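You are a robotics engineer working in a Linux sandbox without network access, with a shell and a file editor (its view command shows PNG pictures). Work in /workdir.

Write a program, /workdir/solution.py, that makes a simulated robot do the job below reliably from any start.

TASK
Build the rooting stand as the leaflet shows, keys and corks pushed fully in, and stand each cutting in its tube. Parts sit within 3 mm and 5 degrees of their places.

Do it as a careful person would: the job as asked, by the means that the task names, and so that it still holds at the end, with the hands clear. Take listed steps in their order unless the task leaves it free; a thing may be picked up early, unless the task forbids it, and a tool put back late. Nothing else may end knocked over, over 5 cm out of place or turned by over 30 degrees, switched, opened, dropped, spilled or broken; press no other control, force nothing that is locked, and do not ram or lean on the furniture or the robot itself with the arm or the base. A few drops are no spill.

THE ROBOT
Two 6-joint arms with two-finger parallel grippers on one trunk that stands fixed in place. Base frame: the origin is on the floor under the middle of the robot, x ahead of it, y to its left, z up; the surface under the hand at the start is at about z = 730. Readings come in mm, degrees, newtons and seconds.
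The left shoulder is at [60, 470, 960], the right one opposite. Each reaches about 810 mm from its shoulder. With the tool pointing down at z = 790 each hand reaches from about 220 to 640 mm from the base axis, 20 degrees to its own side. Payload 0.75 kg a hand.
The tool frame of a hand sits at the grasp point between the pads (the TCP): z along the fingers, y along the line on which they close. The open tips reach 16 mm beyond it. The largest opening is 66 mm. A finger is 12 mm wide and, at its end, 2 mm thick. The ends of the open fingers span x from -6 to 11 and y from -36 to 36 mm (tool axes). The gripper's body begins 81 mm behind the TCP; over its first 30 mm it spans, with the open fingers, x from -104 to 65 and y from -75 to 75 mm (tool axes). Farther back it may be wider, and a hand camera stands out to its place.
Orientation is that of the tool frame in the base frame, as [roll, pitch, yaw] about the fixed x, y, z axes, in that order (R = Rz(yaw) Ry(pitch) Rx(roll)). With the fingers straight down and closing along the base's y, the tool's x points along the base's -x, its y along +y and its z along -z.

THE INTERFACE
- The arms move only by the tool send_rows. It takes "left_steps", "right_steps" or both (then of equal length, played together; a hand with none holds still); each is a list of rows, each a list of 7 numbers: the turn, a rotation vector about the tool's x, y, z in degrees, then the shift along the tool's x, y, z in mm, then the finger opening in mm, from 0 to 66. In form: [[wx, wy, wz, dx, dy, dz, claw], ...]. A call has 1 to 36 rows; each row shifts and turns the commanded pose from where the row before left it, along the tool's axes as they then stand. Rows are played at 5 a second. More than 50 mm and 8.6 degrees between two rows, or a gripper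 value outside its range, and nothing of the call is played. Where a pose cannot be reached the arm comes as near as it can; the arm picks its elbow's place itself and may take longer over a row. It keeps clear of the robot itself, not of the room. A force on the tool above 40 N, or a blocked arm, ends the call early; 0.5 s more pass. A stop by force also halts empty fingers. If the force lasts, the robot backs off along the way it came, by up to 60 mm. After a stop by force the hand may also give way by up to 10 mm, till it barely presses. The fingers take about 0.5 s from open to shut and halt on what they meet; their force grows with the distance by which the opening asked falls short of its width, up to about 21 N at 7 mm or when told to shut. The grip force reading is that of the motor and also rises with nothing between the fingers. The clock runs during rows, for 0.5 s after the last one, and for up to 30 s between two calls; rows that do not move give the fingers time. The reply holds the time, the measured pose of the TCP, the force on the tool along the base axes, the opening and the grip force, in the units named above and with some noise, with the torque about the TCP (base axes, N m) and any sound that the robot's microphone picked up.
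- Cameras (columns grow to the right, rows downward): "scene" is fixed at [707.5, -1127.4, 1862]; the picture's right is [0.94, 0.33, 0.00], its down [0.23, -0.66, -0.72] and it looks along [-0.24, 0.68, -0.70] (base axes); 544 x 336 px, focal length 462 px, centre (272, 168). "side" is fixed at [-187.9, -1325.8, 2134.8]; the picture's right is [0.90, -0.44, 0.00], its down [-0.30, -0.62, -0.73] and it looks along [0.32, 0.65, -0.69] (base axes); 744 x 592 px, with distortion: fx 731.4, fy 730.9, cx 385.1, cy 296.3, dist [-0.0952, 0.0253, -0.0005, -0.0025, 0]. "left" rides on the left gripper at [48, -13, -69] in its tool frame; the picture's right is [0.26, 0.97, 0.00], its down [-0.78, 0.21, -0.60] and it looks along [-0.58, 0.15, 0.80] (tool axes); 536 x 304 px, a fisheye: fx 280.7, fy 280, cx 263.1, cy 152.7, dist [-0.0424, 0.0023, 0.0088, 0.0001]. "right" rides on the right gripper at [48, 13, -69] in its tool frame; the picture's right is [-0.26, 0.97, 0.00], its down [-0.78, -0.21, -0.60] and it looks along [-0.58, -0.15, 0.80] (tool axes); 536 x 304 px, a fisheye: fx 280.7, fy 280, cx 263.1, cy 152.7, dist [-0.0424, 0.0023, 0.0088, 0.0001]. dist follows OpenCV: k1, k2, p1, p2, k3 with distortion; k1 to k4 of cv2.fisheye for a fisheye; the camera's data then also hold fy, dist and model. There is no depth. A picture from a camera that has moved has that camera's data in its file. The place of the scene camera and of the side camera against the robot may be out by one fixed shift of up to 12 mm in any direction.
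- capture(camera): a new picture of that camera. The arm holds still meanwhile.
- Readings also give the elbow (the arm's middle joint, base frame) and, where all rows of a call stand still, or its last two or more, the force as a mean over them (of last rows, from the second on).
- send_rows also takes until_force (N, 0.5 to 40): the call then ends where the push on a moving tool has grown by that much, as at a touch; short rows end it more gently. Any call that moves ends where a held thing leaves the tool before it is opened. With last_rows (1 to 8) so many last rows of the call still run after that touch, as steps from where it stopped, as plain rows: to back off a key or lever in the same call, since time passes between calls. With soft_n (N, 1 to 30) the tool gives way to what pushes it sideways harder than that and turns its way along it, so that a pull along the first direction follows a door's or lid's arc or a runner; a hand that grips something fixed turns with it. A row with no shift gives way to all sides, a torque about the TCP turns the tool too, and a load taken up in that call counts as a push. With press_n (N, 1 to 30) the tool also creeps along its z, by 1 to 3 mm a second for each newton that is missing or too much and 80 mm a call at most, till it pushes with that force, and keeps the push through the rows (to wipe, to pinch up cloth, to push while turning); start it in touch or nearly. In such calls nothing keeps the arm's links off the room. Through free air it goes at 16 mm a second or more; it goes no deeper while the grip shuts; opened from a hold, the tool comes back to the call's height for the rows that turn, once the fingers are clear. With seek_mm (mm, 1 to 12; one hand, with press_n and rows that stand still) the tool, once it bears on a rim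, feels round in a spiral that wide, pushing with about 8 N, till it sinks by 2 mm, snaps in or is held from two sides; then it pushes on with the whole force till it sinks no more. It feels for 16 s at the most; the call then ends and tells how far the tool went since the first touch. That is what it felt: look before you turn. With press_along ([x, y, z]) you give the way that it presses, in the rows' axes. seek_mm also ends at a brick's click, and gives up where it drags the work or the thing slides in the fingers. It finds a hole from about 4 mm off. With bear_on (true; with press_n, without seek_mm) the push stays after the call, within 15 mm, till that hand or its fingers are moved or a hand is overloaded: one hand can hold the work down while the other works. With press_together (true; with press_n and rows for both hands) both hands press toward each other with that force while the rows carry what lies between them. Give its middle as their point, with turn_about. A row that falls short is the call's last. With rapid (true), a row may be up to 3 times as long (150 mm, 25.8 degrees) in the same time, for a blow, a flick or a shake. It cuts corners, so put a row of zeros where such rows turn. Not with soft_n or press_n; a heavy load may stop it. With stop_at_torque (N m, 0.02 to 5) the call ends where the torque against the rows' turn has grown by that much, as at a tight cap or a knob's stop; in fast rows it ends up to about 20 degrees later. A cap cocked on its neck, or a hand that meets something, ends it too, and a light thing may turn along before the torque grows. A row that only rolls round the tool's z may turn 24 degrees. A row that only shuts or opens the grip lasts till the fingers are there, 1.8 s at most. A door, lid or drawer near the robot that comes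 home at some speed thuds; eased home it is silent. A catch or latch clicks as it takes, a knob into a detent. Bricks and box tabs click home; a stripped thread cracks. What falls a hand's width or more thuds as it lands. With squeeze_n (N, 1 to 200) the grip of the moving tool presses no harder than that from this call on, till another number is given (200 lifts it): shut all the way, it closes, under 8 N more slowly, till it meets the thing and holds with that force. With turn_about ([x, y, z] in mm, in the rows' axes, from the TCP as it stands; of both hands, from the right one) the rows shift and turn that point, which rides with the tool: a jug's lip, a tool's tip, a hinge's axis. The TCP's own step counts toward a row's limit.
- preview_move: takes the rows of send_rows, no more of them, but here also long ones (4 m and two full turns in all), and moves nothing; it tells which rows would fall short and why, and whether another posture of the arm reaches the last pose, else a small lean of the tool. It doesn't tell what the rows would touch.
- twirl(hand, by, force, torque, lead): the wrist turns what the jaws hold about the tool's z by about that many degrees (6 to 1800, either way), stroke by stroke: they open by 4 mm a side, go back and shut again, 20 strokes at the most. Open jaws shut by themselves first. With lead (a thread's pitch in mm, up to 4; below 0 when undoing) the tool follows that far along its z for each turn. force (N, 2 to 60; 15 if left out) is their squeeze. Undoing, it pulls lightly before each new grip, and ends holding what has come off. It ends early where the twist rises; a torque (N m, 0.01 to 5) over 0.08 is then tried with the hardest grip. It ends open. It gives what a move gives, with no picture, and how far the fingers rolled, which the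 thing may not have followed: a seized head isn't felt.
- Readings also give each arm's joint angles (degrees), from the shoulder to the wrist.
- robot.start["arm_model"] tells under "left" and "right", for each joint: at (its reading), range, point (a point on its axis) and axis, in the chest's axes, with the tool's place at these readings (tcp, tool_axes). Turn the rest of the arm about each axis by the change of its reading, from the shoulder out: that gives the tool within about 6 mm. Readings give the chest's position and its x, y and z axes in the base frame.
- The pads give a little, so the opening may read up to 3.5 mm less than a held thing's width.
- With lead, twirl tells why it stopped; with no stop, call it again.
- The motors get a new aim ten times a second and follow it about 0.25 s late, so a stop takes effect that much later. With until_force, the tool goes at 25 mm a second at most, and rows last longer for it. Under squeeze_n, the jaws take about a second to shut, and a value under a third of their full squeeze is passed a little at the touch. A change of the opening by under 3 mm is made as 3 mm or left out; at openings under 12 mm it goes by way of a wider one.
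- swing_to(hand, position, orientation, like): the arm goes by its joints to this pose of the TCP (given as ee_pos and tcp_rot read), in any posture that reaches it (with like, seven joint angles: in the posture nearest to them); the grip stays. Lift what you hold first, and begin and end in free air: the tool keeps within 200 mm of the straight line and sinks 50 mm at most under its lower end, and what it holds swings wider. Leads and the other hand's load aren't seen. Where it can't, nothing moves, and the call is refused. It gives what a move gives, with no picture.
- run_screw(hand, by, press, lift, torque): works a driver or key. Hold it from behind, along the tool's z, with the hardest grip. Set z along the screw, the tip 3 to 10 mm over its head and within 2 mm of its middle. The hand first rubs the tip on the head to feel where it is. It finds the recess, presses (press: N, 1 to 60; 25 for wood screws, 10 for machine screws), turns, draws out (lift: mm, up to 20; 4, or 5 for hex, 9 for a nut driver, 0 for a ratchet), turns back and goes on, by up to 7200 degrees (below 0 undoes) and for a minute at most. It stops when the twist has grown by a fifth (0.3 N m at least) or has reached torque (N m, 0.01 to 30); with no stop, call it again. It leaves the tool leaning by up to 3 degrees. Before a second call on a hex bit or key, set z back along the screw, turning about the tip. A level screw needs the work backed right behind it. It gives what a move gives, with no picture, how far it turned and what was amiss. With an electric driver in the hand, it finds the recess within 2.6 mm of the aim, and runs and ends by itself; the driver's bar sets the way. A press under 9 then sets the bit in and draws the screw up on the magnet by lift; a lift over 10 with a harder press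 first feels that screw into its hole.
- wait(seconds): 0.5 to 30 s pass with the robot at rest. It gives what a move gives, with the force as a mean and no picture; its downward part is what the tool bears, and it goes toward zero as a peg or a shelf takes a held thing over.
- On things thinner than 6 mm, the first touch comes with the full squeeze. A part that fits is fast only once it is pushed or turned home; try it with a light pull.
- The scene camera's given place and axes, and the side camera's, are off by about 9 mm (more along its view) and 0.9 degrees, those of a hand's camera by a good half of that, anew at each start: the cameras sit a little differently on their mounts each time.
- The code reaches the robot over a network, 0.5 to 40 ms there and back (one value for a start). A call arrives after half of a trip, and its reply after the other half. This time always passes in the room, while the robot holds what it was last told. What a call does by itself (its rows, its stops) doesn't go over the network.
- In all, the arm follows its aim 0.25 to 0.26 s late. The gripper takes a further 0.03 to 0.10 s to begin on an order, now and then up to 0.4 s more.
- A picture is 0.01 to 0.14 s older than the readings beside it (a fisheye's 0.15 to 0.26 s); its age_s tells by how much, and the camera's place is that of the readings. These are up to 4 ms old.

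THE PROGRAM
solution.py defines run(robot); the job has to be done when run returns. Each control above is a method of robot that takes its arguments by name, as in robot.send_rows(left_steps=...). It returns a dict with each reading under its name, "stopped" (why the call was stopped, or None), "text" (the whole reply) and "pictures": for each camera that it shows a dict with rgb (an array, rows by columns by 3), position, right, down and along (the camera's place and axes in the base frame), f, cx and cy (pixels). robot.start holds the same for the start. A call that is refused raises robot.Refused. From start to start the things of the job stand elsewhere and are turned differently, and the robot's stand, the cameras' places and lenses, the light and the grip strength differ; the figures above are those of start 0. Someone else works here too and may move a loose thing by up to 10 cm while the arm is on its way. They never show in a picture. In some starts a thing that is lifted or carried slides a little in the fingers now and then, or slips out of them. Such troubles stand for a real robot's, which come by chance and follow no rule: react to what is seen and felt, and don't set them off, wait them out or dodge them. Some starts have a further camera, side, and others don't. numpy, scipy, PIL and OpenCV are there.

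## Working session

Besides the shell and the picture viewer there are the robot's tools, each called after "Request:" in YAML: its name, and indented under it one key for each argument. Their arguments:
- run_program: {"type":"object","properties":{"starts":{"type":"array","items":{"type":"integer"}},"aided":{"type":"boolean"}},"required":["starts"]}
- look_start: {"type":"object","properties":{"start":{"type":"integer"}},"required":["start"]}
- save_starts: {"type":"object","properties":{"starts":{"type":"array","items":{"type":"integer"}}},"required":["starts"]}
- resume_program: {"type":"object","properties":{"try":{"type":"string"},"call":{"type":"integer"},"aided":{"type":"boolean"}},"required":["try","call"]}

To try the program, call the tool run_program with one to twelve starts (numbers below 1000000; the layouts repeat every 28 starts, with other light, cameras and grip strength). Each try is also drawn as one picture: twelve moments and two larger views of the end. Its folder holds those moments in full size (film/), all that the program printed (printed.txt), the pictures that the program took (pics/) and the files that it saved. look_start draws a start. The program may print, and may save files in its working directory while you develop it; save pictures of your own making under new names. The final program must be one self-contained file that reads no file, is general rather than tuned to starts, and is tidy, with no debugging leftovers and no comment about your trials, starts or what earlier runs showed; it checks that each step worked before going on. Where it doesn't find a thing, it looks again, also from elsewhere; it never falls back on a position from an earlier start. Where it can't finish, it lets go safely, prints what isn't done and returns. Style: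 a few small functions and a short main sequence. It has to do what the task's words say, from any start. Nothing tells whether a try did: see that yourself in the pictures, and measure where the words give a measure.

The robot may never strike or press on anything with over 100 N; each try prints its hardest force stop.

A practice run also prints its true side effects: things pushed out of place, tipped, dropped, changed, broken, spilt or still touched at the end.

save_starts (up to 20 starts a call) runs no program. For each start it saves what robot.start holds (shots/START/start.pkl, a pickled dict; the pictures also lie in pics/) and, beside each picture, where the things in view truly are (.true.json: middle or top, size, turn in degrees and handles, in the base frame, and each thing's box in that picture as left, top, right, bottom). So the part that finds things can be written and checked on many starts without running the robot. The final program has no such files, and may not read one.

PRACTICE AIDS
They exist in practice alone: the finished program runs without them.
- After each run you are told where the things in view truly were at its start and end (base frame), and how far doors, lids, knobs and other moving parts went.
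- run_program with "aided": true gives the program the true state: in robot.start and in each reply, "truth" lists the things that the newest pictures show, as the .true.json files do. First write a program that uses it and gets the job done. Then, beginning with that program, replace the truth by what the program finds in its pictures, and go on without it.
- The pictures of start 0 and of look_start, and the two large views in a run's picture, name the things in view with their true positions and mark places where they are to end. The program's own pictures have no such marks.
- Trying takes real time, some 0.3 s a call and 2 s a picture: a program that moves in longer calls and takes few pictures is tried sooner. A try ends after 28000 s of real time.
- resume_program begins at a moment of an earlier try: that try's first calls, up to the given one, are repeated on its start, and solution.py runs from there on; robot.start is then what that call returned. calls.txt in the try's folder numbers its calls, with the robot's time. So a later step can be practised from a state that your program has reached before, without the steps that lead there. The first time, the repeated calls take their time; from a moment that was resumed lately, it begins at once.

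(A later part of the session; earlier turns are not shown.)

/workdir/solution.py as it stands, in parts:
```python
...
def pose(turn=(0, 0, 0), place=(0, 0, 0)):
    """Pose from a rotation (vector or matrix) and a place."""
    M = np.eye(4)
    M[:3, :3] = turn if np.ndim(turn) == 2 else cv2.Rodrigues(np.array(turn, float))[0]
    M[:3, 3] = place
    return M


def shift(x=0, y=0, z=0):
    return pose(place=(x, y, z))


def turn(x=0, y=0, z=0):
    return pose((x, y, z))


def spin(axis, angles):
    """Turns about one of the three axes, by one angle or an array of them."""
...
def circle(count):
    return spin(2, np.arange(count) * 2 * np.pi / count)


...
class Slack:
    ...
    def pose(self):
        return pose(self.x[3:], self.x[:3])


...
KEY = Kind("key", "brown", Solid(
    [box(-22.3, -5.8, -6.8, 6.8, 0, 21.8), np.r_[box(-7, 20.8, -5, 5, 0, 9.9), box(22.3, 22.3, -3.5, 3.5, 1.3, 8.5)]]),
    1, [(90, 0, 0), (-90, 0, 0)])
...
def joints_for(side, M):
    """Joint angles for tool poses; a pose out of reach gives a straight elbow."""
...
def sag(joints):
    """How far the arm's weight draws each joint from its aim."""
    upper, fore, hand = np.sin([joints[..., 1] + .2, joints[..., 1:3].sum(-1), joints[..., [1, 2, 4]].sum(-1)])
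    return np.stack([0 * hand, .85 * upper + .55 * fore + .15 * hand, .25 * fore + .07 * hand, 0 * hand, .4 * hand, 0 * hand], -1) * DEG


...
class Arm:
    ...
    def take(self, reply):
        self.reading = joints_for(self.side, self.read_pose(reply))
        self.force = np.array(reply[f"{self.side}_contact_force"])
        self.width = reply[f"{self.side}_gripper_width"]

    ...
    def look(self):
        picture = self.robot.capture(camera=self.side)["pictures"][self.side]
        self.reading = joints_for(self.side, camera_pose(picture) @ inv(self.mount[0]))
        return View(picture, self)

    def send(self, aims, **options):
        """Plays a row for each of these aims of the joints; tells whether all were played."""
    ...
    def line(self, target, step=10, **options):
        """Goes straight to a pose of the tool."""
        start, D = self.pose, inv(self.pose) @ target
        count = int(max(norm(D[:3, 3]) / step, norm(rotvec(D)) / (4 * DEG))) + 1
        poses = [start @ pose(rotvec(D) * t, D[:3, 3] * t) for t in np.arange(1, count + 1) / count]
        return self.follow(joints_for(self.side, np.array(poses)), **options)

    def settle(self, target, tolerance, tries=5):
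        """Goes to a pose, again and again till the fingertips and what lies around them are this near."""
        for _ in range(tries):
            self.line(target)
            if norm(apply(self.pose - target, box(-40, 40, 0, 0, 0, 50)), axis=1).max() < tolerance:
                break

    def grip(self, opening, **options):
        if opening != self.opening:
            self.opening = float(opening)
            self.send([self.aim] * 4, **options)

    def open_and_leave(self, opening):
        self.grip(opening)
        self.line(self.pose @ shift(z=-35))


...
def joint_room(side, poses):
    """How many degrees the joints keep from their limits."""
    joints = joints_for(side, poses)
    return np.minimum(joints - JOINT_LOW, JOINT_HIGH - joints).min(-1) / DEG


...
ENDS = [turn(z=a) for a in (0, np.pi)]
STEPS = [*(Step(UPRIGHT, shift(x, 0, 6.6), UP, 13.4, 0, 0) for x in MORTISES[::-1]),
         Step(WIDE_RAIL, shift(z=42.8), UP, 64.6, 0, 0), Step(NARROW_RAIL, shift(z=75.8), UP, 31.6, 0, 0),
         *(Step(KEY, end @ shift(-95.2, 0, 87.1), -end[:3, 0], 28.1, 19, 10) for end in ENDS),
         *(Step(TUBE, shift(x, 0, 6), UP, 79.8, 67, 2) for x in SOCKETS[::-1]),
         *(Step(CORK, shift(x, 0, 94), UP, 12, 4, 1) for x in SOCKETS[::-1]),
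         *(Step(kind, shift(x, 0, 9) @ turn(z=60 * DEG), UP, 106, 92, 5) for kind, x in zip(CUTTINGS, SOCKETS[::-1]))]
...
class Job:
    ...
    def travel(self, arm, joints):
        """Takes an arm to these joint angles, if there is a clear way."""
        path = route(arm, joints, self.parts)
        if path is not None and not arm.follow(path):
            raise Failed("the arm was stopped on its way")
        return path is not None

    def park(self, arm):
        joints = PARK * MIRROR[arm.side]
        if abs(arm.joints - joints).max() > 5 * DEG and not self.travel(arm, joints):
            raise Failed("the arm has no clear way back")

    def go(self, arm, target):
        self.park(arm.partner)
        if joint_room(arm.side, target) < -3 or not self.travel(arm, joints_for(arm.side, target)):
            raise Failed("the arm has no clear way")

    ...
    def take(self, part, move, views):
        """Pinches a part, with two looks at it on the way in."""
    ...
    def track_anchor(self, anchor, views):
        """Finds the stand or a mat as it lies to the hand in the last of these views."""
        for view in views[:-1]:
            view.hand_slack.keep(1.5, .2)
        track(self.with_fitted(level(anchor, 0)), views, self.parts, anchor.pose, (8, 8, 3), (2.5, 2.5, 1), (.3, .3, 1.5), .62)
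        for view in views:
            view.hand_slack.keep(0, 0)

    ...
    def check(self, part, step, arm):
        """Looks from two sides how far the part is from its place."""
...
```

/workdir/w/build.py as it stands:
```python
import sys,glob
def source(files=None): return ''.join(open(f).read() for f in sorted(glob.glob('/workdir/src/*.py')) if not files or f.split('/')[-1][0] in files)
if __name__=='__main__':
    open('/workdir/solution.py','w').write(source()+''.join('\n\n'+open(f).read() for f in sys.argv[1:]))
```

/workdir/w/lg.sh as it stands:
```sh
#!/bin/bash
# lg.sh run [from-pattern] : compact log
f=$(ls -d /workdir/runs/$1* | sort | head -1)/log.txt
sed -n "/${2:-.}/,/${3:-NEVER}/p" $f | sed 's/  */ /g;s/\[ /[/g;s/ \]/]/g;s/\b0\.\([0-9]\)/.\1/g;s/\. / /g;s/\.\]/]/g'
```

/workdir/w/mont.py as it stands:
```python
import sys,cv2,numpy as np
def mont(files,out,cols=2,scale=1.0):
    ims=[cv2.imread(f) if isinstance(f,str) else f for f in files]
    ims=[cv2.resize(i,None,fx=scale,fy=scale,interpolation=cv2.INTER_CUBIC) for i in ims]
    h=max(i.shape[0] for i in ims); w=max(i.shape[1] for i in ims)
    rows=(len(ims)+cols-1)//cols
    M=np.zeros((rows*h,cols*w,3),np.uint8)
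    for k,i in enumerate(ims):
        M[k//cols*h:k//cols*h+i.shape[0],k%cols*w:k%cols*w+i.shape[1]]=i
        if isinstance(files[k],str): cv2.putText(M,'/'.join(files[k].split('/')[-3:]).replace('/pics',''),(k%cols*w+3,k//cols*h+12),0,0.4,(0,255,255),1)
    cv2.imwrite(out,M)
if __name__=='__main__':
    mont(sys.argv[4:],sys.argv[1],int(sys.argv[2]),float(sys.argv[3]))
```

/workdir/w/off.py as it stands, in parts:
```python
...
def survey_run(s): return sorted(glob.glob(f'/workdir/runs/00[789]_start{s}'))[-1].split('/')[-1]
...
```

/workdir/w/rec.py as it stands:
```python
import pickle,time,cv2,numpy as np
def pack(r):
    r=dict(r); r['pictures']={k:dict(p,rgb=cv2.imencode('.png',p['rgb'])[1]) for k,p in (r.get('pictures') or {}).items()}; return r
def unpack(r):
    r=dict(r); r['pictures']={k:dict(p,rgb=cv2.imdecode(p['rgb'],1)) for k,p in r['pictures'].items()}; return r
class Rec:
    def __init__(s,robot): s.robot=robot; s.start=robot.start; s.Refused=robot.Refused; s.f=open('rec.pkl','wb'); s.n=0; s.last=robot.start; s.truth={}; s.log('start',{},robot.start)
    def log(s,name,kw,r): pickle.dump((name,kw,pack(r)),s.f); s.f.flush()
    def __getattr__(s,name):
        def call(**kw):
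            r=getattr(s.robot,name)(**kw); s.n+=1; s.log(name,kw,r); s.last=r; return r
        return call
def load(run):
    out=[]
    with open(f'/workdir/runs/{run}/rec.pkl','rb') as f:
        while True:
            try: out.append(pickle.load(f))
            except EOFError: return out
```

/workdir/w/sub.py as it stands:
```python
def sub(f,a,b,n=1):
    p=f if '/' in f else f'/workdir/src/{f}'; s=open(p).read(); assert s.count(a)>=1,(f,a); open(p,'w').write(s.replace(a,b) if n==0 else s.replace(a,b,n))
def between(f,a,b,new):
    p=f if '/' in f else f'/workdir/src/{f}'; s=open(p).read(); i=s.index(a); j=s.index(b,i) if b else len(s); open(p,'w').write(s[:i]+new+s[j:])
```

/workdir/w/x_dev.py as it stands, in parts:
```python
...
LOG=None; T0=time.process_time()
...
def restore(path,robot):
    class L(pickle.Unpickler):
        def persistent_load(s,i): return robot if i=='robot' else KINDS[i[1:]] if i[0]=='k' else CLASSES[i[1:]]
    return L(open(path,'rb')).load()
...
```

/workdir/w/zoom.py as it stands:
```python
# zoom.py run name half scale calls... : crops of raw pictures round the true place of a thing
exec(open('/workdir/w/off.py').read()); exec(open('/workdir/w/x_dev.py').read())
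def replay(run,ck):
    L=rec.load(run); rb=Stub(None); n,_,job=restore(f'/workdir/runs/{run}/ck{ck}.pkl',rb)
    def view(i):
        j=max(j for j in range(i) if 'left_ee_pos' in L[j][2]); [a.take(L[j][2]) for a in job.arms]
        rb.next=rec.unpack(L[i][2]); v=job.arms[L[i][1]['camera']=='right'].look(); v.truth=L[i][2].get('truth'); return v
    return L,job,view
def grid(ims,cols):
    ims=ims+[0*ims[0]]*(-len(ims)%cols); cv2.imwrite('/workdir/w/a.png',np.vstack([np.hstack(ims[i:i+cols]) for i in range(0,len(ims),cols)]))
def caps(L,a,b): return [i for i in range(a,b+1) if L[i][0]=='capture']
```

View /workdir/w/a.png

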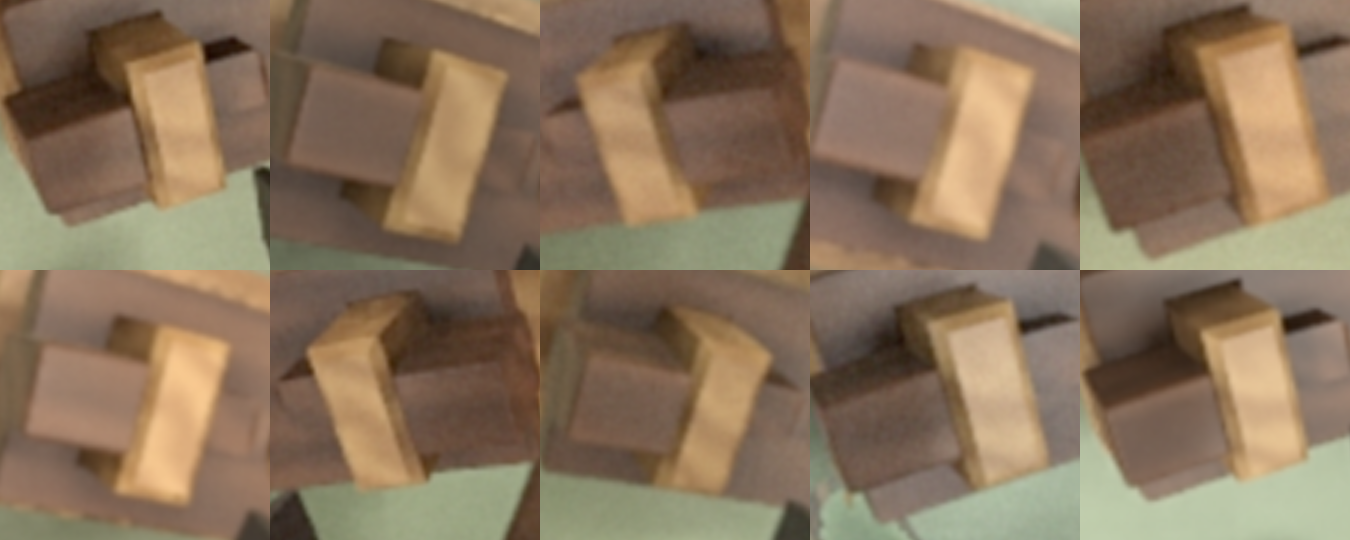

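```bash
cd /workdir; cat > w/x_key.py <<'E'
def run(robot):
    global LOG,ROBOT
    ROBOT=robot=rec.Rec(robot); LOG=open('log.txt','w')
    robot.n,first,job=restore('/workdir/runs/014_start11/ck7.pkl',robot)
    step=STEPS[4]; key=[p for p in job.parts if p.kind is KEY and p.holder][0]
    def tr(w):
        T=robot.last['truth']; print(w,[(t['name'][-3:],t['centre'][:2]) for t in T if t['name'] in('tenon key','stand upright','narrow rail') and t['centre'][2]>780 and t['centre'][0]<420])
    def frame(x,z,along): return step.place@shift(x,0,z)@turn(z=along*np.pi/2)@turn(y=np.pi)
    def at(x,z,along,opening):
        poses=job.base.pose@frame(x,z,along)@spin(1,np.array([0,-.3,.3]) if along else np.zeros(1))[:,None]@circle(2)@shift(-4.5,0,-13)
        keep=job.parts; job.parts=[p for p in keep]; 
        arm=job.arms[1]; poses=poses.reshape(-1,4,4); j=(joint_room('right',poses)+30*poses[:,2,0]).argmax(); on=inv(job.base.pose)@poses[j]
        arm.grip(opening); job.go(arm,poses[j]@shift(z=-25)); job.track_anchor(job.base,[arm.look()]); t=job.base.pose@on
        arm.settle(t@shift(z=-10),1.5); arm.settle(t,1,3); return arm
    def shut(arm,n=200):
        arm.opening=0.; arm.send([arm.aim]*8,squeeze_n=n); w=[arm.width]
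        for _ in range(2): arm.send([arm.aim]*2); w.append(arm.width)
        return np.round(w,1)
    def pull(name,mm):
        arm=at(-15,9,0,24); shut(arm); p=arm.pose; tr(name+' before')
        arm.line(shift(*-job.base.pose[:3,0]*mm)@p,2,touching=True); tr(name+' pulled'); print(arm.force); arm.open_and_leave(24); arm.look(); tr(name+' left')
    try:
        pull('A',10)
        job.check(key,step,job.arms[1]); out=(inv(job.base.pose)@key.pose-step.place)[:3,3]@step.way; print('out',out)
        arm=at(-14-out,13,1,24); print('head',shut(arm)); arm.open_and_leave(24)
        arm=at(0,13,1,19); print('upright',shut(arm)); arm.open_and_leave(19)
        arm=at(-8,11.5,1,58); print('gentle',shut(arm,2)); tr('g'); print('8N',shut(arm,8)); print('full',shut(arm)); tr('f'); arm.open_and_leave(38); arm.look(); tr('left')
        pull('B',7)
        arm=at(-8,11.5,1,52); print('full',shut(arm)); arm.open_and_leave(38)
        L,R=job.arms; job.park(L); ts={}
        for a,end,x in((R,ENDS[0],-118.5),(L,ENDS[1],-101)):
            poses=(job.base.pose@end@shift(x-3,0,92)@spin(1,np.pi-np.radians([35,45,55]))[:,None]@circle(4)@shift(-4.5,0,-13)).reshape(-1,4,4)
            ts[a]=t=poses[(np.minimum(joint_room(a.side,poses),15)+10*poses[:,2,0]).argmax()]; a.grip(0)
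            print(a.side,joint_room(a.side,t),job.travel(a,joints_for(a.side,t@shift(z=-25))))
        for a in ts: a.settle(ts[a],1.5)
        for _ in range(2):
            r=robot.send_rows(left_steps=[[0]*7]*25,right_steps=[[0]*7]*25,press_n=30,press_together=True); print(r['text'][:900]); tr('together')
        for a in ts: a.take(r); a.aim=a.reading-sag(a.reading)-a.lag
        for a in ts: a.line(ts[a]@shift(z=-5))
        for a in ts: a.line(a.pose@shift(z=-35))
        job.park(L); R.look(); tr('after')
        arm=at(-8,11.5,1,44); print('full',shut(arm)); arm.open_and_leave(38)
        pull('C',7)
    except Exception: print(traceback.format_exc()[-600:])
E
python3 w/build.py w/x_dev.py w/x_key.py; python3 -c "exec(open('/workdir/solution.py').read())"; grep -n '^31[0-3]' runs/014_start11/calls.txt | cut -c1-150
```

```text
310:310 564.5 s send_rows
311:311 564.6 s capture
312:312 564.6 s capture
313:313 570.7 s send_rows
```

Request:
resume_program:
  try: "014_start11"
  call: 312
  aided: true

```text
start 11: the program ran to its end; ended at 609 s after 20 calls; force stops 0; side effects: none; picture: runs/015_start11/film.png
truly, at the start (base frame, mm): stand base middle [493.0, 26.0, 740.0], turned -2.0 degrees; stand upright middle [514.0, 146.0, 794.0], turned -89.0 degrees; tenon key middle [375.0, 208.0, 749.0], turned 81.0 degrees; stand upright middle [602.0, 147.0, 794.0], turned -89.0 degrees; tenon key middle [318.0, 107.0, 747.0], turned 23.0 degrees; wide rail middle [513.0, 298.0, 743.0], turned 1.0 degrees; narrow rail middle [515.0, 218.0, 743.0], turned 1.0 degrees; rooting tube middle [622.0, -211.0, 788.0], turned -66.0 degrees; green cutting middle [499.0, -327.0, 830.0], turned -29.0 degrees; rooting tube middle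 [623.0, -160.0, 788.0], turned 152.0 degrees; purple cutting middle [600.0, -321.0, 832.0], turned -29.0 degrees; rooting tube middle [342.0, -223.0, 788.0], turned -175.0 degrees; red cutting middle [399.0, -327.0, 829.0], turned -29.0 degrees; cork collar middle [324.0, -324.0, 742.0], turned -67.0 degrees; cork collar middle [332.0, -132.0, 740.0], turned -137.0 degrees; cork collar middle [470.0, -235.0, 748.0], turned 11.0 degrees
truly, at the end (base frame, mm): stand base middle [370.0, 6.0, 740.0], turned 30.0 degrees; stand upright middle [452.0, 54.0, 787.0], turned 30.0 degrees; tenon key middle [286.0, -43.0, 827.0], turned 31.0 degrees; stand upright middle [288.0, -42.0, 787.0], turned -150.0 degrees; tenon key middle [316.0, 108.0, 747.0], turned 22.0 degrees; wide rail middle [370.0, 6.0, 777.0], turned -149.0 degrees; narrow rail middle [370.0, 6.0, 811.0], turned 30.0 degrees; rooting tube middle [622.0, -211.0, 788.0], turned -66.0 degrees; green cutting middle [499.0, -327.0, 830.0], turned -29.0 degrees; rooting tube middle [623.0, -160.0, 788.0], turned 152.0 degrees; purple cutting middle [600.0, -321.0, 832.0], turned -29.0 degrees; rooting tube middle [342.0, -223.0, 788.0], turned -175.0 degrees; red cutting middle [399.0, -327.0, 829.0], turned -29.0 degrees; cork collar middle [324.0, -324.0, 742.0], turned -67.0 degrees; cork collar middle [332.0, -132.0, 740.0], turned -137.0 degrees; cork collar middle [470.0, -235.0, 748.0], turned 11.0 degrees
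A before [('key', [299.0, -34.0]), ('ght', [301.0, -33.0]), ('ail', [383.0, 14.0])]
A pulled [('key', [294.0, -38.0]), ('ght', [296.0, -38.0]), ('ail', [378.0, 10.0])]
[ 8.  12.8 -4.7]
A left [('key', [294.0, -39.0]), ('ght', [293.0, -39.0]), ('ail', [375.0, 8.0])]
out -9.03788309232094
arm,poses[j]@shift(z=-25)); job.track_anchor(job.base,[arm.look()]); t=job.base.pose@on
                       ~~~~~~^^^^^^^^^^^^^^^^^^^^^^^^^^^
  File "solution.py", line 1085, in go
    if joint_room(arm.side, target) < -3 or not self.travel(arm, joints_for(arm.side, target)):
                                                ~~~~~~~~~~~^^^^^^^^^^^^^^^^^^^^^^^^^^^^^^^^^^^
  File "solution.py", line 1404, in g
    r=f(*a,**k); after(r,*a,**k); return r
  File "solution.py", line 1075, in travel
    raise Failed("the arm was stopped on its way")
<run_path>.Failed: the arm was stopped on its way
```

```bash
cd /workdir; bash w/lg.sh 015_start11 | cut -c1-220; python3 - <<'E'
exec(open('/workdir/w/zoom.py').read())
L=rec.load('015_start11')
for i,(n,k,r) in enumerate(L):
    print(i,n,r.get('stopped'),r.get('right_gripper_width'),[(t['name'][-3:],t['centre'],t['tilt']) for t in r.get('truth') or [] if t['name'] in('tenon key','stand upright','narrow rail','stand base') and t['centre'][1]<30])
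print(L[-1][2]['text'][:700])
E
```

```text
[313] grip 24 24.4 
[314] go left [20 -15 100 -0 85 -0] err [-.9 -.3 5.5] 
[315] go right [62 33 80 -0 67 32] err [.4 -.2 -.7] 
[317] line [.1 -.7 -1.1 -.1 .1 .2] F [.8 2 3.9] 
[318] line [1.4 .4 2.7 0 -.4 -.6] F [.4 -.4 8.9] 
[319] line [.3 -.7 -1.6 -.1 .1 -.1] F [1.3 .4 2.8] 
[320] line [1.8 .4 .5 -.2 -.2 .2] F [.4 2.1 .3] 
[324] line [2.7 .1 1.5 .3 -.3 -.2] F [8 12.8 -4.7] 
[325] grip 24 25.2 
[326] line [.2 -.5 -1.3 -.3 .1 -.2] F [2.9 2.7 -7] 
[327] grip 66 65.9 
[328] go left [-77 7 124 70 23 -32] err [3.3 4.3 -6.2] 
[330] checked 8.9 [-86.2 .6 85.5] z[-1.7 .1] h0.8 m0.57 base .51 TRUE 
[330] grip 24 24.8 
[331] go left [20 -15 100 -0 85 -0] err [-3.2 -.2 3] 
[332] FAIL the arm was stopped on its way
0 start None 41.4 [('ase', [383.0, 13.0, 740.0], 0), ('key', [299.0, -35.0, 827.0], 0), ('ght', [300.0, -35.0, 787.0], 0), ('ail', [383.0, 13.0, 811.0], 0)]
1 send_rows None 24.4 [('ase', [383.0, 13.0, 740.0], 0), ('key', [299.0, -35.0, 827.0], 0), ('ght', [300.0, -35.0, 787.0], 0), ('ail', [383.0, 13.0, 811.0], 0)]
2 send_rows None 24.4 [('ase', [383.0, 13.0, 740.0], 0), ('key', [299.0, -35.0, 827.0], 0), ('ght', [300.0, -35.0, 787.0], 0), ('ail', [383.0, 13.0, 811.0], 0)]
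3 send_rows None 24.4 [('ase', [383.0, 13.0, 740.0], 0), ('key', [299.0, -35.0, 827.0], 0), ('ght', [300.0, -35.0, 787.0], 0), ('ail', [383.0, 13.0, 811.0], 0)]
4 capture None None [('ase', [383.0, 13.0, 740.0], 0), ('key', [299.0, -35.0, 827.0], 0), ('ght', [300.0, -35.0, 787.0], 0), ('ail', [383.0, 13.0, 811.0], 0)]
5 send_rows None 24.4 [('ase', [383.0, 13.0, 740.0], 0), ('key', [299.0, -35.0, 827.0], 0), ('ght', [300.0, -35.0, 787.0], 0), ('ail', [383.0, 13.0, 811.0], 0)]
6 send_rows None 24.8 [('ase', [383.0, 13.0, 740.0], 0), ('key', [300.0, -34.0, 827.0], 0), ('ght', [302.0, -34.0, 787.0], 2), ('ail', [385.0, 14.0, 811.0], 0)]
7 send_rows None 24.4 [('ase', [383.0, 13.0, 740.0], 0), ('key', [298.0, -35.0, 827.0], 0), ('ght', [300.0, -34.0, 787.0], 0), ('ail', [383.0, 13.0, 811.0], 0)]
8 send_rows None 24.4 [('ase', [383.0, 13.0, 740.0], 0), ('key', [299.0, -34.0, 827.0], 0), ('ght', [301.0, -34.0, 787.0], 1), ('ail', [383.0, 14.0, 811.0], 0)]
9 send_rows None 24.1 [('ase', [383.0, 13.0, 740.0], 0), ('key', [299.0, -34.0, 828.0], 0), ('ght', [301.0, -33.0, 788.0], 1), ('ail', [383.0, 14.0, 811.0], 0)]
10 send_rows None 24.1 [('ase', [383.0, 13.0, 740.0], 0), ('key', [299.0, -34.0, 828.0], 0), ('ght', [301.0, -33.0, 788.0], 1), ('ail', [383.0, 14.0, 812.0], 0)]
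11 send_rows None 24.1 [('ase', [383.0, 13.0, 740.0], 0), ('key', [299.0, -34.0, 828.0], 0), ('ght', [301.0, -33.0, 788.0], 1), ('ail', [383.0, 14.0, 812.0], 0)]
12 send_rows None 24.1 [('ase', [378.0, 10.0, 740.0], 0), ('key', [294.0, -38.0, 830.0], 1), ('ght', [296.0, -38.0, 790.0], 1), ('ail', [378.0, 10.0, 812.0], 1)]
13 send_rows None 25.2 [('ase', [378.0, 10.0, 740.0], 0), ('key', [294.0, -38.0, 827.0], 0), ('ght', [295.0, -38.0, 787.0], 0), ('ail', [377.0, 10.0, 811.0], 0)]
14 send_rows None 24.8 [('ase', [371.0, 6.0, 740.0], 0), ('key', [294.0, -39.0, 861.0], 10), ('ght', [293.0, -39.0, 820.0], 3), ('ail', [375.0, 8.0, 829.0], 10)]
15 capture None None [('ase', [371.0, 6.0, 740.0], 0), ('key', [294.0, -39.0, 861.0], 10), ('ght', [293.0, -39.0, 820.0], 3), ('ail', [375.0, 8.0, 829.0], 10)]
16 send_rows None 24.8 [('ase', [370.0, 6.0, 740.0], 0), ('key', [294.0, -38.0, 864.0], 11), ('ght', [293.0, -38.0, 823.0], 4), ('ail', [375.0, 10.0, 830.0], 11)]
17 capture None None [('ase', [370.0, 6.0, 740.0], 0), ('key', [294.0, -38.0, 864.0], 11), ('ght', [293.0, -38.0, 823.0], 4), ('ail', [375.0, 10.0, 830.0], 11)]
18 capture None None [('ase', [370.0, 6.0, 740.0], 0), ('key', [294.0, -38.0, 864.0], 11), ('ght', [293.0, -38.0, 823.0], 4), ('ail', [375.0, 10.0, 830.0], 11)]
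19 send_rows None 24.8 [('ase', [370.0, 6.0, 740.0], 0), ('key', [295.0, -37.0, 866.0], 11), ('ght', [293.0, -37.0, 825.0], 5), ('ail', [375.0, 10.0, 831.0], 11)]
20 send_rows stopped in row 3 (right hand): the held thing left the tool; the commanded pose is now the measured one 24.4 [('ase', [370.0, 6.0, 740.0], 0), ('key', [286.0, -43.0, 827.0], 0), ('ght', [288.0, -42.0, 787.0], 0), ('ail', [370.0, 6.0, 811.0], 0)]
time_s: 608.6
left_ee_pos: [357.6, 572.2, 1098.1]
left_tcp_rot: [-178.3, 12.4, -154.3]
left_contact_force: [-2.8, 0.0, -1.9]
left_torque: [0.0, -0.23, -0.01]
left_gripper_width: 65.9
left_gripper_force: 0.1
left_joint angles: [-19.1, -16.3, 0.0, 100.9, 0.2, 83.0, 6.4]
left_elbow: [33.8, 461.0, 1265.1]
right_ee_pos: [291.7, -46.7, 875.1]
right_tcp_rot: [177.9, -1.2, -164.0]
right_contact_force: [-3.1, -5.3, -1.5]
right_torque: [0.27, -0.09, -0.06]
right_gripper_width: 24.4
right_gripper_force: 0.0
right_joint angles: [60.3, 30.4, 0.0, 82.0, 2.6, 67.1, 43.3]
right_elbow: [161.0, -294.0, 1188.9]
right joints allow a turn about the tool's z of: [130.0, -210.0]
chest position: [0.1, -0.0, 960.1]
```

```bash
cd /workdir; python3 - <<'E'
exec(open('w/sub.py').read())
f='/workdir/w/x_key.py'
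sub(f,"@spin(1,np.array([0,-.3,.3]) if along else np.zeros(1))[:,None]","@spin(1,np.array([0,-.3,.3]) if along else np.array([.35]))[:,None]")
sub(f,"arm=at(-15,9,0,24); shut(arm);","arm=at(-17,11,0,32); print(shut(arm));")
sub(f,"arm.open_and_leave(24); arm.look(); tr(name+' left')","arm.open_and_leave(32); arm.look(); tr(name+' left')")
E
python3 w/build.py w/x_dev.py w/x_key.py; python3 - <<'E'
exec(open('/workdir/solution.py').read())
print((turn(y=np.pi)@spin(1,np.array(.35)))[:3,2])
E
```

```text
[-0.3  0.  -0.9]
```

```bash
cd /workdir; sed -i 's/np.array(\[.35\])/np.array([-.35])/' w/x_key.py; python3 w/build.py w/x_dev.py w/x_key.py
```

```text
(no output)
```

Request:
resume_program:
  try: "014_start11"
  call: 312
  aided: true

```text
start 11: the program ran to its end; ended at 741 s after 104 calls; force stops 1, the hardest at 40 N; side effects: none; picture: runs/016_start11/film.png
truly, at the start (base frame, mm): stand base middle [493.0, 26.0, 740.0], turned -2.0 degrees; stand upright middle [514.0, 146.0, 794.0], turned -89.0 degrees; tenon key middle [375.0, 208.0, 749.0], turned 81.0 degrees; stand upright middle [602.0, 147.0, 794.0], turned -89.0 degrees; tenon key middle [318.0, 107.0, 747.0], turned 23.0 degrees; wide rail middle [513.0, 298.0, 743.0], turned 1.0 degrees; narrow rail middle [515.0, 218.0, 743.0], turned 1.0 degrees; rooting tube middle [622.0, -211.0, 788.0], turned -66.0 degrees; green cutting middle [499.0, -327.0, 830.0], turned -29.0 degrees; rooting tube middle [623.0, -160.0, 788.0], turned 152.0 degrees; purple cutting middle [600.0, -321.0, 832.0], turned -29.0 degrees; rooting tube middle [342.0, -223.0, 788.0], turned -175.0 degrees; red cutting middle [399.0, -327.0, 829.0], turned -29.0 degrees; cork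 collar middle [324.0, -324.0, 742.0], turned -67.0 degrees; cork collar middle [332.0, -132.0, 740.0], turned -137.0 degrees; cork collar middle [470.0, -235.0, 748.0], turned 11.0 degrees
truly, at the end (base frame, mm): stand base middle [383.0, 13.0, 740.0], turned 30.0 degrees; stand upright middle [466.0, 61.0, 787.0], turned 30.0 degrees; tenon key middle [301.0, -34.0, 827.0], turned 30.0 degrees; stand upright middle [301.0, -33.0, 787.0], turned -150.0 degrees; tenon key middle [316.0, 108.0, 747.0], turned 22.0 degrees; wide rail middle [384.0, 14.0, 778.0], turned -150.0 degrees; narrow rail middle [383.0, 14.0, 811.0], turned 30.0 degrees; rooting tube middle [622.0, -211.0, 788.0], turned -66.0 degrees; green cutting middle [499.0, -327.0, 830.0], turned -29.0 degrees; rooting tube middle [623.0, -160.0, 788.0], turned 152.0 degrees; purple cutting middle [600.0, -321.0, 832.0], turned -29.0 degrees; rooting tube middle [342.0, -223.0, 788.0], turned -175.0 degrees; red cutting middle [399.0, -327.0, 829.0], turned -29.0 degrees; cork collar middle [324.0, -324.0, 742.0], turned -67.0 degrees; cork collar middle [332.0, -132.0, 740.0], turned -137.0 degrees; cork collar middle [470.0, -235.0, 748.0], turned 11.0 degrees
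[12.9 12.9 12.9]
A before [('key', [300.0, -34.0]), ('ght', [300.0, -34.0]), ('ail', [383.0, 13.0])]
A pulled [('key', [293.0, -39.0]), ('ght', [298.0, -37.0]), ('ail', [378.0, 10.0])]
[ 5.5 10.6 -5.2]
A left [('key', [297.0, -37.0]), ('ght', [301.0, -35.0]), ('ail', [383.0, 13.0])]
out 4.58372609105227
head [15.9 15.9 15.9]
upright [11.5 11.5 11.5]
gentle [28.9 28.9 28.9]
g [('key', [301.0, -34.0]), ('ght', [301.0, -34.0]), ('ail', [384.0, 14.0])]
8N [28.5 28.5 28.5]
full [27.8 27.8 27.8]
f [('key', [301.0, -34.0]), ('ght', [301.0, -34.0]), ('ail', [384.0, 13.0])]
left [('key', [300.0, -34.0]), ('ght', [301.0, -34.0]), ('ail', [383.0, 13.0])]
[12.9 12.9 12.9]
B before [('key', [300.0, -34.0]), ('ght', [301.0, -34.0]), ('ail', [383.0, 14.0])]
B pulled [('key', [293.0, -38.0]), ('ght', [300.0, -34.0]), ('ail', [382.0, 13.0])]
[ 5.   9.7 -4.4]
B left [('key', [293.0, -38.0]), ('ght', [301.0, -34.0]), ('ail', [383.0, 13.0])]
full [28.1 28.1 28.1]
right 23.818302913873328 False
Traceback (most recent call last):
  File "solution.py", line 1493, in run
    print(a.side,joint_room(a.side,t),job.travel(a,joints_for(a.side,t@shift(z=-25))))
                                      ~~~~~~~~~~^^^^^^^^^^^^^^^^^^^^^^^^^^^^^^^^^^^^^
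  File "solution.py", line 1404, in g
    r=f(*a,**k); after(r,*a,**k); return r
  File "solution.py", line 1075, in travel
    raise Failed("the arm was stopped on its way")
<run_path>.Failed: the arm was stopped on its way
```

```bash
cd /workdir; bash w/lg.sh 016_start11 | tail -22 | cut -c1-200; python3 - <<'E'
exec(open('/workdir/w/zoom.py').read())
L=rec.load('016_start11')
print(L[-1][2]['text'][:1200]); print(len(L[-1][1]['left_steps']))
E
```

```text
[387] line [.7 0 -.3 0 -.3 -.3] F [-1.3 -1.6 3.2] 
[388] line [1 .6 -.7 -.2 -.1 .3] F [-3.6 -6.7 2.2] 
[389] line [.7 .6 1 .4 .1 .3] F [4.2 9.9 -3.9] 
[390] line [0 -.2 -1.6 0 .3 -.4] F [-3.4 -7.5 .3] 
[394] line [-1.4 -.9 1.1 .3 -.3 -.4] F [5 9.7 -4.4] 
[395] grip 32 31.8 
[396] line [-3.1 -.8 .6 .4 0 -.2] F [3.5 8.8 -3.2] 
[398] grip 52 51.8 
[400] go right [54 28 90 19 56 103] err [-.3 -1.3 1.2] 
[402] line [-.4 -.2 -1.3 -.1 .1 .3] F [1 1.9 4.1] 
[403] line [-.4 -.5 1.7 -.1 0 .1] F [2.2 2.1 -5] 
[404] line [-1.1 -1 -3.4 -.4 .4 .2] F [-3.2 -5 1.9] 
[405] line [-0 -.4 -.3 -.2 -.1 .3] F [1 1.3 -5.1] 
[406] line [-2.4 2.6 .5 .1 -.3 .4] F [1.5 1.1 4] 
[407] line [-2 -.2 -.9 -.2 .2 0] F [3.4 4.5 .1] 
[408] line [1.3 1.9 1.3 .3 -.3 0] F [1.2 .4 -2.1] 
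[412] grip 38 38.1 
[413] line [1.8 -.7 1.4 .1 -.1 -.2] F [.1 2.1 -5.7] 
[414] grip 0 .0 
[414] NOWAY right [82 24 126 -103 41 -38] err [58.6 13 40] 
[415] grip 0 .0 
[416] FAIL the arm was stopped on its way
time_s: 741.2
left_ee_pos: [486.7, 81.0, 902.9]
left_tcp_rot: [-172.7, -34.0, -148.9]
left_contact_force: [0.9, 0.5, 0.7]
left_torque: [0.0, 0.01, 0.01]
left_gripper_width: 10.0
left_gripper_force: 0.0
left_joint angles: [31.4, 65.5, 0.0, 17.5, 34.6, 104.0, 71.2]
left_elbow: [314.0, 314.9, 1030.1]
right_ee_pos: [310.5, -53.9, 880.5]
right_tcp_rot: [178.5, -17.0, 123.0]
right_contact_force: [0.3, -0.3, -0.7]
right_torque: [0.07, -0.02, -0.08]
right_gripper_width: 0.0
right_gripper_force: 19.6
right_joint angles: [52.7, 26.7, 0.0, 89.0, 18.3, 58.3, 100.9]
right_elbow: [173.9, -321.1, 1200.7]
left joints allow a turn about the tool's z of: [250.0, -100.0]
chest position: [0.1, -0.0, 960.1]
chest axes: [[1.0, 0.0, 0.0], [0.0, 1.0, 0.0], [0.0, 0.0, 1.0]]
stops so far: 1, the hardest at 40 N
stopped in row 22 (left hand): the force on the tool passed its limit at 40 N (the readings are from after the stop); the commanded pose is now the measured one
22
```

View /workdir/runs/016_start11/film.png

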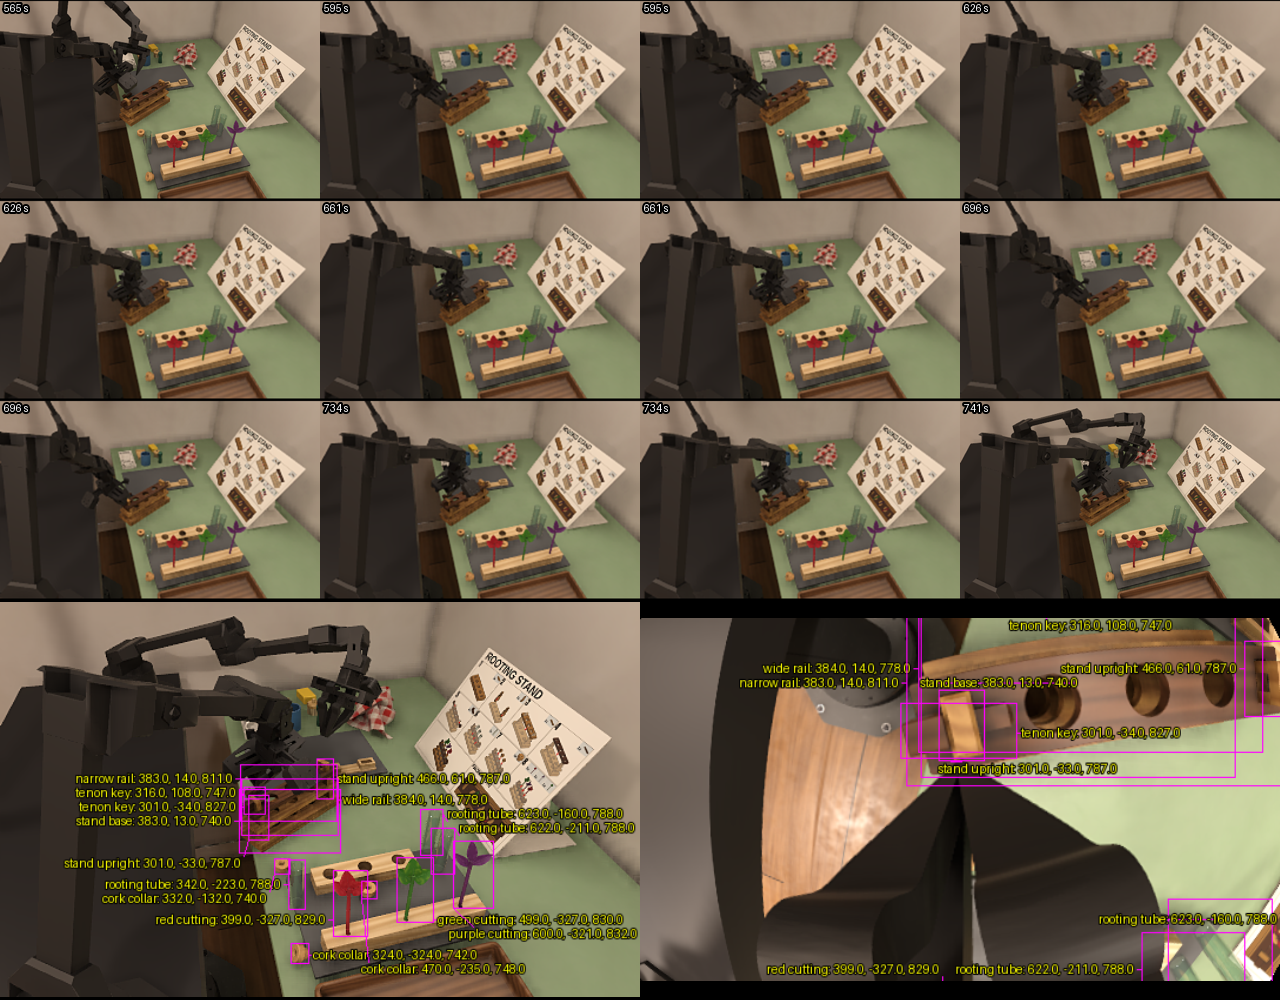

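```bash
cd /workdir; cat w/p4.py w/par.sh; cat w/tab2.py | head -30; python3 - <<'E'
exec(open('/workdir/w/off.py').read())
for s in range(28):
    L=rec.load(survey_run(s)); T={}
    for n,k,r in L:
        for t in r.get('truth') or []: T[(t['name'],tuple(t['centre']))]=t
    f=lambda w:' '.join(f"({t['centre'][0]:.0f},{t['centre'][1]:.0f},{t['centre'][2]-730:.0f})"+(f"t{t['tilt']}h{t['yaw']:.0f}" if t['tilt']>2 else '') for t in T.values() if w in t['name'])
    print(s,'T',f('tube'),'C',f('cork'),'K',f('key'))
E
```

```text
exec(open('/workdir/w/p3.py').read().split("for s in map")[0])
def why(s,k,xy):
    parts=scene(s); p=min([p for p in parts if p.kind is k],key=lambda p:norm(p.middle[:2]-xy)); obs=[q for q in parts if q is not p and q.kind is not BASE]+[p]
    tools,w,op,rk=grasps(k); n=len(tools)//len(PINCHES[k]); print(s,k.name,p.middle.round(),'leaflet',[q.pose[:2,3].round() for q in parts if q.kind is LEAFLET])
    for side in SHOULDERS:
      for j in range(len(PINCHES[k])):
        P=((p.pose@k.symmetries)[:,None]@tools[j*n:(j+1)*n]).reshape(-1,4,4); O=np.tile(op[j*n:(j+1)*n],len(k.symmetries))
        ease=joint_room(side,np.array([P,P@shift(z=-35),shift(z=45)@P])).min(0); ok=(ease>0)&(P[:,2,2]<.1)
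        if not ok.any(): print(' ',side,j,'unreach',ease.max().round()); continue
        P,O,ease=P[ok],O[ok],ease[ok]; r=hand_room(P,O,obs); i=r.argmax()
        print(' ',side,j,ok.sum(),'room %.1f ease %.0f lean %.0f'%(r[i],ease[i],np.arccos(-P[i,2,2])/DEG),'tab %.1f'%hand_room(P[i:i+1],O[i:i+1],[])[0],[(q.kind.name[:6],round(hand_room(P[i:i+1],O[i:i+1],[q])[0],1)) for q in obs if hand_room(P[i:i+1],O[i:i+1],[q])[0]<hand_room(P[i:i+1],O[i:i+1],[])[0]-.01])
why(6,TUBE,(653,-64)); why(18,TUBE,(704,-147)); why(13,TUBE,(667,-73)); why(4,CORK,(680,-131)); why(12,CORK,(684,-336)); why(8,KEY,(305,113))
#!/bin/bash
# par.sh script starts...
export OMP_NUM_THREADS=1 OPENBLAS_NUM_THREADS=1
f=$1; shift; a=("$@"); n=$(( (${#a[@]}+1)/2 ))
python3 $f ${a[@]:0:$n} > /workdir/w/o1.txt 2>&1 &
python3 $f ${a[@]:$n} > /workdir/w/o2.txt 2>&1; wait
cat /workdir/w/o1.txt /workdir/w/o2.txt | sed 's/np.float64//g;s/array//g;s/  */ /g;s/\b0\.\([0-9]\)/.\1/g'
import json,pickle,glob
def things(s):
    th={}
    for f in glob.glob(f'/workdir/shots/{s}/pics/*.true.json'):
        for t in json.load(open(f))['things']:
            th[(t['name'],tuple(t['centre']))]=t
    return [th[k] for k in sorted(th)]
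if __name__=='__main__':
  for s in range(14,28):
    d=pickle.load(open(f'shots/{s}/start.pkl','rb'))
    o=f"{s} {len(d['pictures'])} "
    for t in things(s):
        n=t['name']
        if n in('purple cutting','red cutting','narrow rail'): continue
        n={'cork collar':'C','green cutting':'G','rooting tube':'T','stand base':'B','stand upright':'U','tenon key':'K','wide rail':'W'}[n]
        o+=f" {n}({t['centre'][0]:.0f},{t['centre'][1]:.0f},{t['centre'][2]:.0f}|{t['yaw']:.0f},{t['tilt']})"
    print(o)
0 T (285,-250,58) (573,-190,58) (525,-198,58) C (282,-116,18) (371,-191,18) (621,-293,12)t62h-28 K (368,151,15)t11h-69 (258,293,15)t13h-166
1 T (388,-246,58) (278,-387,48)t44h-125 (599,-236,58) C (318,-236,18) (578,-171,18) (365,-134,10) K (339,171,19) (338,118,19)
2 T (547,-140,58) (664,-220,13)t90h-90 (280,-64,58) C (254,-229,12)t62h-101 (345,-35,12)t62h-63 (298,-148,18) K (264,235,16)t16h167 (326,315,19)
3 T (272,-160,50) (601,-125,58) (321,-165,58) C (264,-85,10) (629,-249,12)t62h-29 (432,-187,18) K (256,191,15)t13h-143 (337,174,19)
4 T (441,-156,58) (594,-169,58) (414,3,26)t74h-176 C (315,-140,10) (676,-132,12)t62h101 (609,-100,18) K (486,210,7)t90h-176 (295,228,7)t90h-121
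5 T (575,-245,58) (330,-282,58) (611,-175,58) C (364,-131,10) (335,-334,18) (443,-260,18) K (399,126,19) (317,208,19)
6 T (448,-92,58) (656,-66,13)t90h-96 (321,69,13)t90h1 C (371,-109,18) (276,-132,18) (530,-116,18) K (311,405,19) (246,300,7)t90h130
7 T (306,-201,58) (391,-182,58) (603,-198,58) C (616,-134,13)t61h-61 (295,-112,18) (257,-256,12)t62h-97 K (371,192,19) (313,287,19)
8 T (572,-218,58) (575,-261,58) (700,-217,37)t56h159 C (310,-352,10) (344,-137,12)t62h-24 (469,-228,18) K (297,114,7)t90h-93 (451,136,19)
9 T (527,-265,58) (342,-258,58) (672,-323,13)t90h89 C (282,-303,18) (306,-133,10) (590,-260,18) K (272,115,11) (256,235,15)t12h150
10 T (651,-135,58) (466,-212,58) (729,-280,13)t90h87 C (614,-197,18) (307,-290,12)t62h-62 (309,-164,10) K (668,184,11) (357,298,19)
11 T (622,-211,58) (623,-160,58) (342,-223,58) C (324,-324,12)t62h-67 (332,-132,10) (470,-235,18) K (375,208,19) (318,107,17)t17h23
12 T (633,-190,58) (596,-235,58) (424,-257,58) C (331,-267,12)t62h-121 (322,-136,10) (681,-328,12)t62h62 K (384,93,7)t90h-176 (314,183,18)t19h32
13 T (378,56,13)t90h-2 (298,-178,58) (661,-82,37)t57h-29 C (457,-124,18) (556,-71,18) (272,-64,12)t62h-95 K (316,428,19) (269,308,18)t20h-18
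14 T (723,-239,50) (360,-177,50) (516,-99,27)t72h103 C (461,-243,18) (507,-251,18) (383,-336,18) K (361,127,16)t17h149 (408,274,19)
15 T (483,-187,58) (643,-186,42)t47h-117 (569,-108,58) C (620,-295,10) (360,-175,18) (264,-270,10) K (389,190,19) (312,156,7)t90h-170
16 T (632,-135,39)t53h124 (287,33,13)t90h1 (294,-101,58) C (546,-49,18) (408,-115,18) (501,-154,18) K (317,316,19) (288,266,19)
17 T (411,-273,58) (477,-266,58) (321,-98,13)t90h-175 C (633,-235,18) (624,-170,18) (302,-300,13)t61h-135 K (314,269,19) (392,153,19)
18 T (418,-173,58) (596,-90,58) (702,-145,27)t72h74 C (339,-108,18) (540,-146,18) (311,-209,10) K (332,359,19) (314,294,16)t15h-46
19 T (402,-131,50) (339,-73,13)t90h-175 (595,-214,58) C (642,-219,18) (322,-348,13)t61h81 (313,-269,10) K (413,131,19) (305,228,7)t90h-97
20 T (353,-92,58) (356,17,50) (497,-89,58) C (262,-42,10) (262,-182,10) (428,-77,18) K (379,321,19) (289,401,19)
21 T (274,-84,50) (573,-117,58) (306,-129,58) C (373,-218,18) (547,-184,18) (622,-188,10) K (373,195,19) (288,169,19)
22 T (567,-94,58) (277,-176,58) (279,17,50) C (355,-95,18) (366,18,10) (515,-76,18) K (329,298,19) (256,387,7)t90h-101
23 T (377,-40,26)t74h175 (270,-57,13)t90h12 (544,-102,58) C (308,-254,18) (599,-155,18) (364,-181,18) K (256,197,15)t12h-163 (286,271,19)
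24 T (277,-115,58) (323,-175,58) (619,-160,50) C (557,-159,18) (470,-164,18) (547,-111,18) K (315,284,19) (267,250,19)
25 T (378,-165,58) (587,-188,58) (660,-101,35)t59h77 C (294,-206,18) (304,-133,18) (267,-266,12)t62h-116 K (365,180,19) (261,240,19)
26 T (339,-83,50) (258,-217,50) (421,-194,58) C (552,-163,18) (263,-266,10) (369,-194,18) K (378,177,19) (274,205,19)
27 T (652,-58,28)t71h76 (547,-114,58) (488,-82,63) C (298,-33,12)t62h-5 (413,-132,18) (480,-152,18) K (378,250,19) (260,220,11)
```

```bash
cd /workdir; cat w/p3.py; cat w/f2.py
```

```text
exec(open('/workdir/w/p1.py').read().split("if __name__")[0])
A=[type('A',(),dict(side=s))() for s in SHOULDERS]
def desc(k,M):
    ax=M[:3,0 if k is KEY else 2]; m=apply(M,k.middle)
    return f"({m[0]:.0f},{m[1]:.0f})t{np.arccos(np.clip(M[2,2],-1,1))/DEG:.0f}h{np.arctan2(ax[1],ax[0])/DEG:.0f}"
for s in map(int,sys.argv[1:]):
    parts=scene(s); edge=[p for p in parts if p.kind is GAP][0].pose[0,3]; t0=time.time(); ym=(parts[3].middle[1]+parts[4].middle[1])/2
    base=parts[0]; out=[]; done=[]; small=[p for p in parts if p.kind in(KEY,TUBE,CORK)]
    def inway(B):
        D=min((inv(base.pose)@B@S for S in BASE.symmetries),key=lambda D:norm(rotvec(D)))
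        gh=[Part(BASE,base.pose@pose(rotvec(D)*t,D[:3,3]*t)) for t in np.linspace(0,1,8)]
        return [p for p in small if part_room(p.kind,p.pose[None],[])>-99 and (min(g.kind.solid.distance(apply(inv(g.pose),p.middle))-p.kind.size/2*0 for g in gh)<25 or BASE.solid.distance(apply(inv(B),p.middle))<45)],gh
    B=shift(max(345,edge+100),np.clip(20,ym-32,ym+32),TABLE)@turn(z=30*DEG)
    for p in parts:
        if p.kind in CUTTINGS: p.put(shift(*p.pose[:3,3])@turn(z=-30*DEG))
    S=steps(); way,gh=inway(B)
    for p in way:
        k=p.kind; obs=[q for q in parts if q is not p]; G,w=[x[1:] for x in S if x[0] is k][0]
        m=stopover(A,k,reachings(A,k,p.pose,obs),reachings(A,k,B@G,[],[B[:3,:3]@w]),free_spots(k,obs+gh,edge),obs)
        out.append(f"CLR {k.name[:4]}{desc(k,p.pose)}>{desc(k,m.end) if m.arm else ''}:{m.comfort*99:.0f}")
        if m.arm: p.put(m.end)
    base.put(B)
    for k,G,w in S:
        c=[p for p in parts if p.kind is k and p not in done]
        if not c: continue
        put=reachings(A,k,B@G,parts,[B[:3,:3]@w]); tk=[reachings(A,k,p.pose,[q for q in parts if q is not p]) for p in c]
        ms=[best_move(k,t,put) for t in tk]; i=np.argmax([m.comfort for m in ms]); p=c[i]; m=ms[i]; obs=[q for q in parts if q is not p]
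        for _ in range(3):
            if m.comfort>.06: break
            m2=stopover(A,k,tk[i],put,free_spots(k,obs,edge),obs)
            out.append(f"{k.name[:4]}{desc(k,p.pose)}:{m.comfort*99:.0f}>{desc(k,m2.end) if m2.arm else ''}:{m2.comfort*999:.0f}")
            if not m2.arm: break
            p.put(m2.end); tk[i]=reachings(A,k,p.pose,obs); m=best_move(k,tk[i],put)
        p.put(B@G); done.append(p)
    print(s,f'ym{ym:.0f} y{B[1,3]:.0f}',' '.join(out),round(time.time()-t0))
exec(open('/workdir/w/off.py').read())
def tilt(p): return np.arccos(np.clip(p.pose[2,2],-1,1))/DEG
for s in map(int,sys.argv[1:]):
    arms,views,truth=load_views(survey_run(s)); t0=time.time()
    parts=calibrate(list(arms.values()),views); t1=time.time(); m=adjust(views,parts,[parts[0].slack],reaches=(1,)); 
    d=parts[0].middle-[t for t in truth if t['name']=='stand base'][0]['centre']
    for t in truth: t['centre']=list(t['centre']+d)
    out=f'{s:2d} {min(m.values()):.2f} {d.round()[:2]}'; yl,yr=parts[3].middle[1],parts[4].middle[1]
    parts+=search(UPRIGHT,views,parts[:3],(300,700,yl-130,yl),2)
    for k,ar in((LEAFLET,(620,850,-300,200)),(TRAY,(300,700,-650,-300))): parts+=search(k,views,parts,ar,sure=False)
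    edge=table_edge(views); out+=f' {edge:.0f}'; n0=len(parts); parts+=[Part(GAP,shift(edge,0,TABLE)),Part(CLUTTER,parts[3].pose)]
    for k,n in(*[(k,1) for k in CUTTINGS],(KEY,2),(CORK,3),(TUBE,3)): parts+=search(k,views,parts,(edge,780,yl-260,yl+115) if k is KEY else (edge,780,yr-160,yl-100),count=n)
    for t in truth:
        k=KN[t['name']]; c=lambda p: apply(p.pose,(k.bulk.low+k.bulk.high)/2)
        p=min([p for p in parts if p.kind is k],key=lambda p:norm(c(p)-t['centre']),default=None); e=norm((c(p)-t['centre'])[:2]) if p else 99
        if e>6 or abs(tilt(p)-t['tilt'])>6 or k in CUTTINGS and abs((rotvec(p.pose)[2]/DEG-t['yaw']+90)%180-90)>15: out+=f" {t['name'][-4:]}{np.array(t['centre']).round()}t{t['tilt']}"+(f"={p.likeness*100:.0f}+{p.match*100:.0f}:{e:.0f}/{tilt(p):.0f}/{rotvec(p.pose)[2]/DEG%180:.0f}" if e<50 else 'MISS')
    print(out,round(t1-t0),round(time.time()-t1))
    pickle.dump(dict(cal={h:[x.x for x in(*a.offsets,a.mount[1])] for h,a in arms.items()},hs=[v.hand_slack.x for v in views],parts=[(p.kind.name,p.pose) for p in parts[:n0]],small=[(p.kind.name,p.pose) for p in parts[n0:]]),open(f'w/cal_{s}.pkl','wb'))
```

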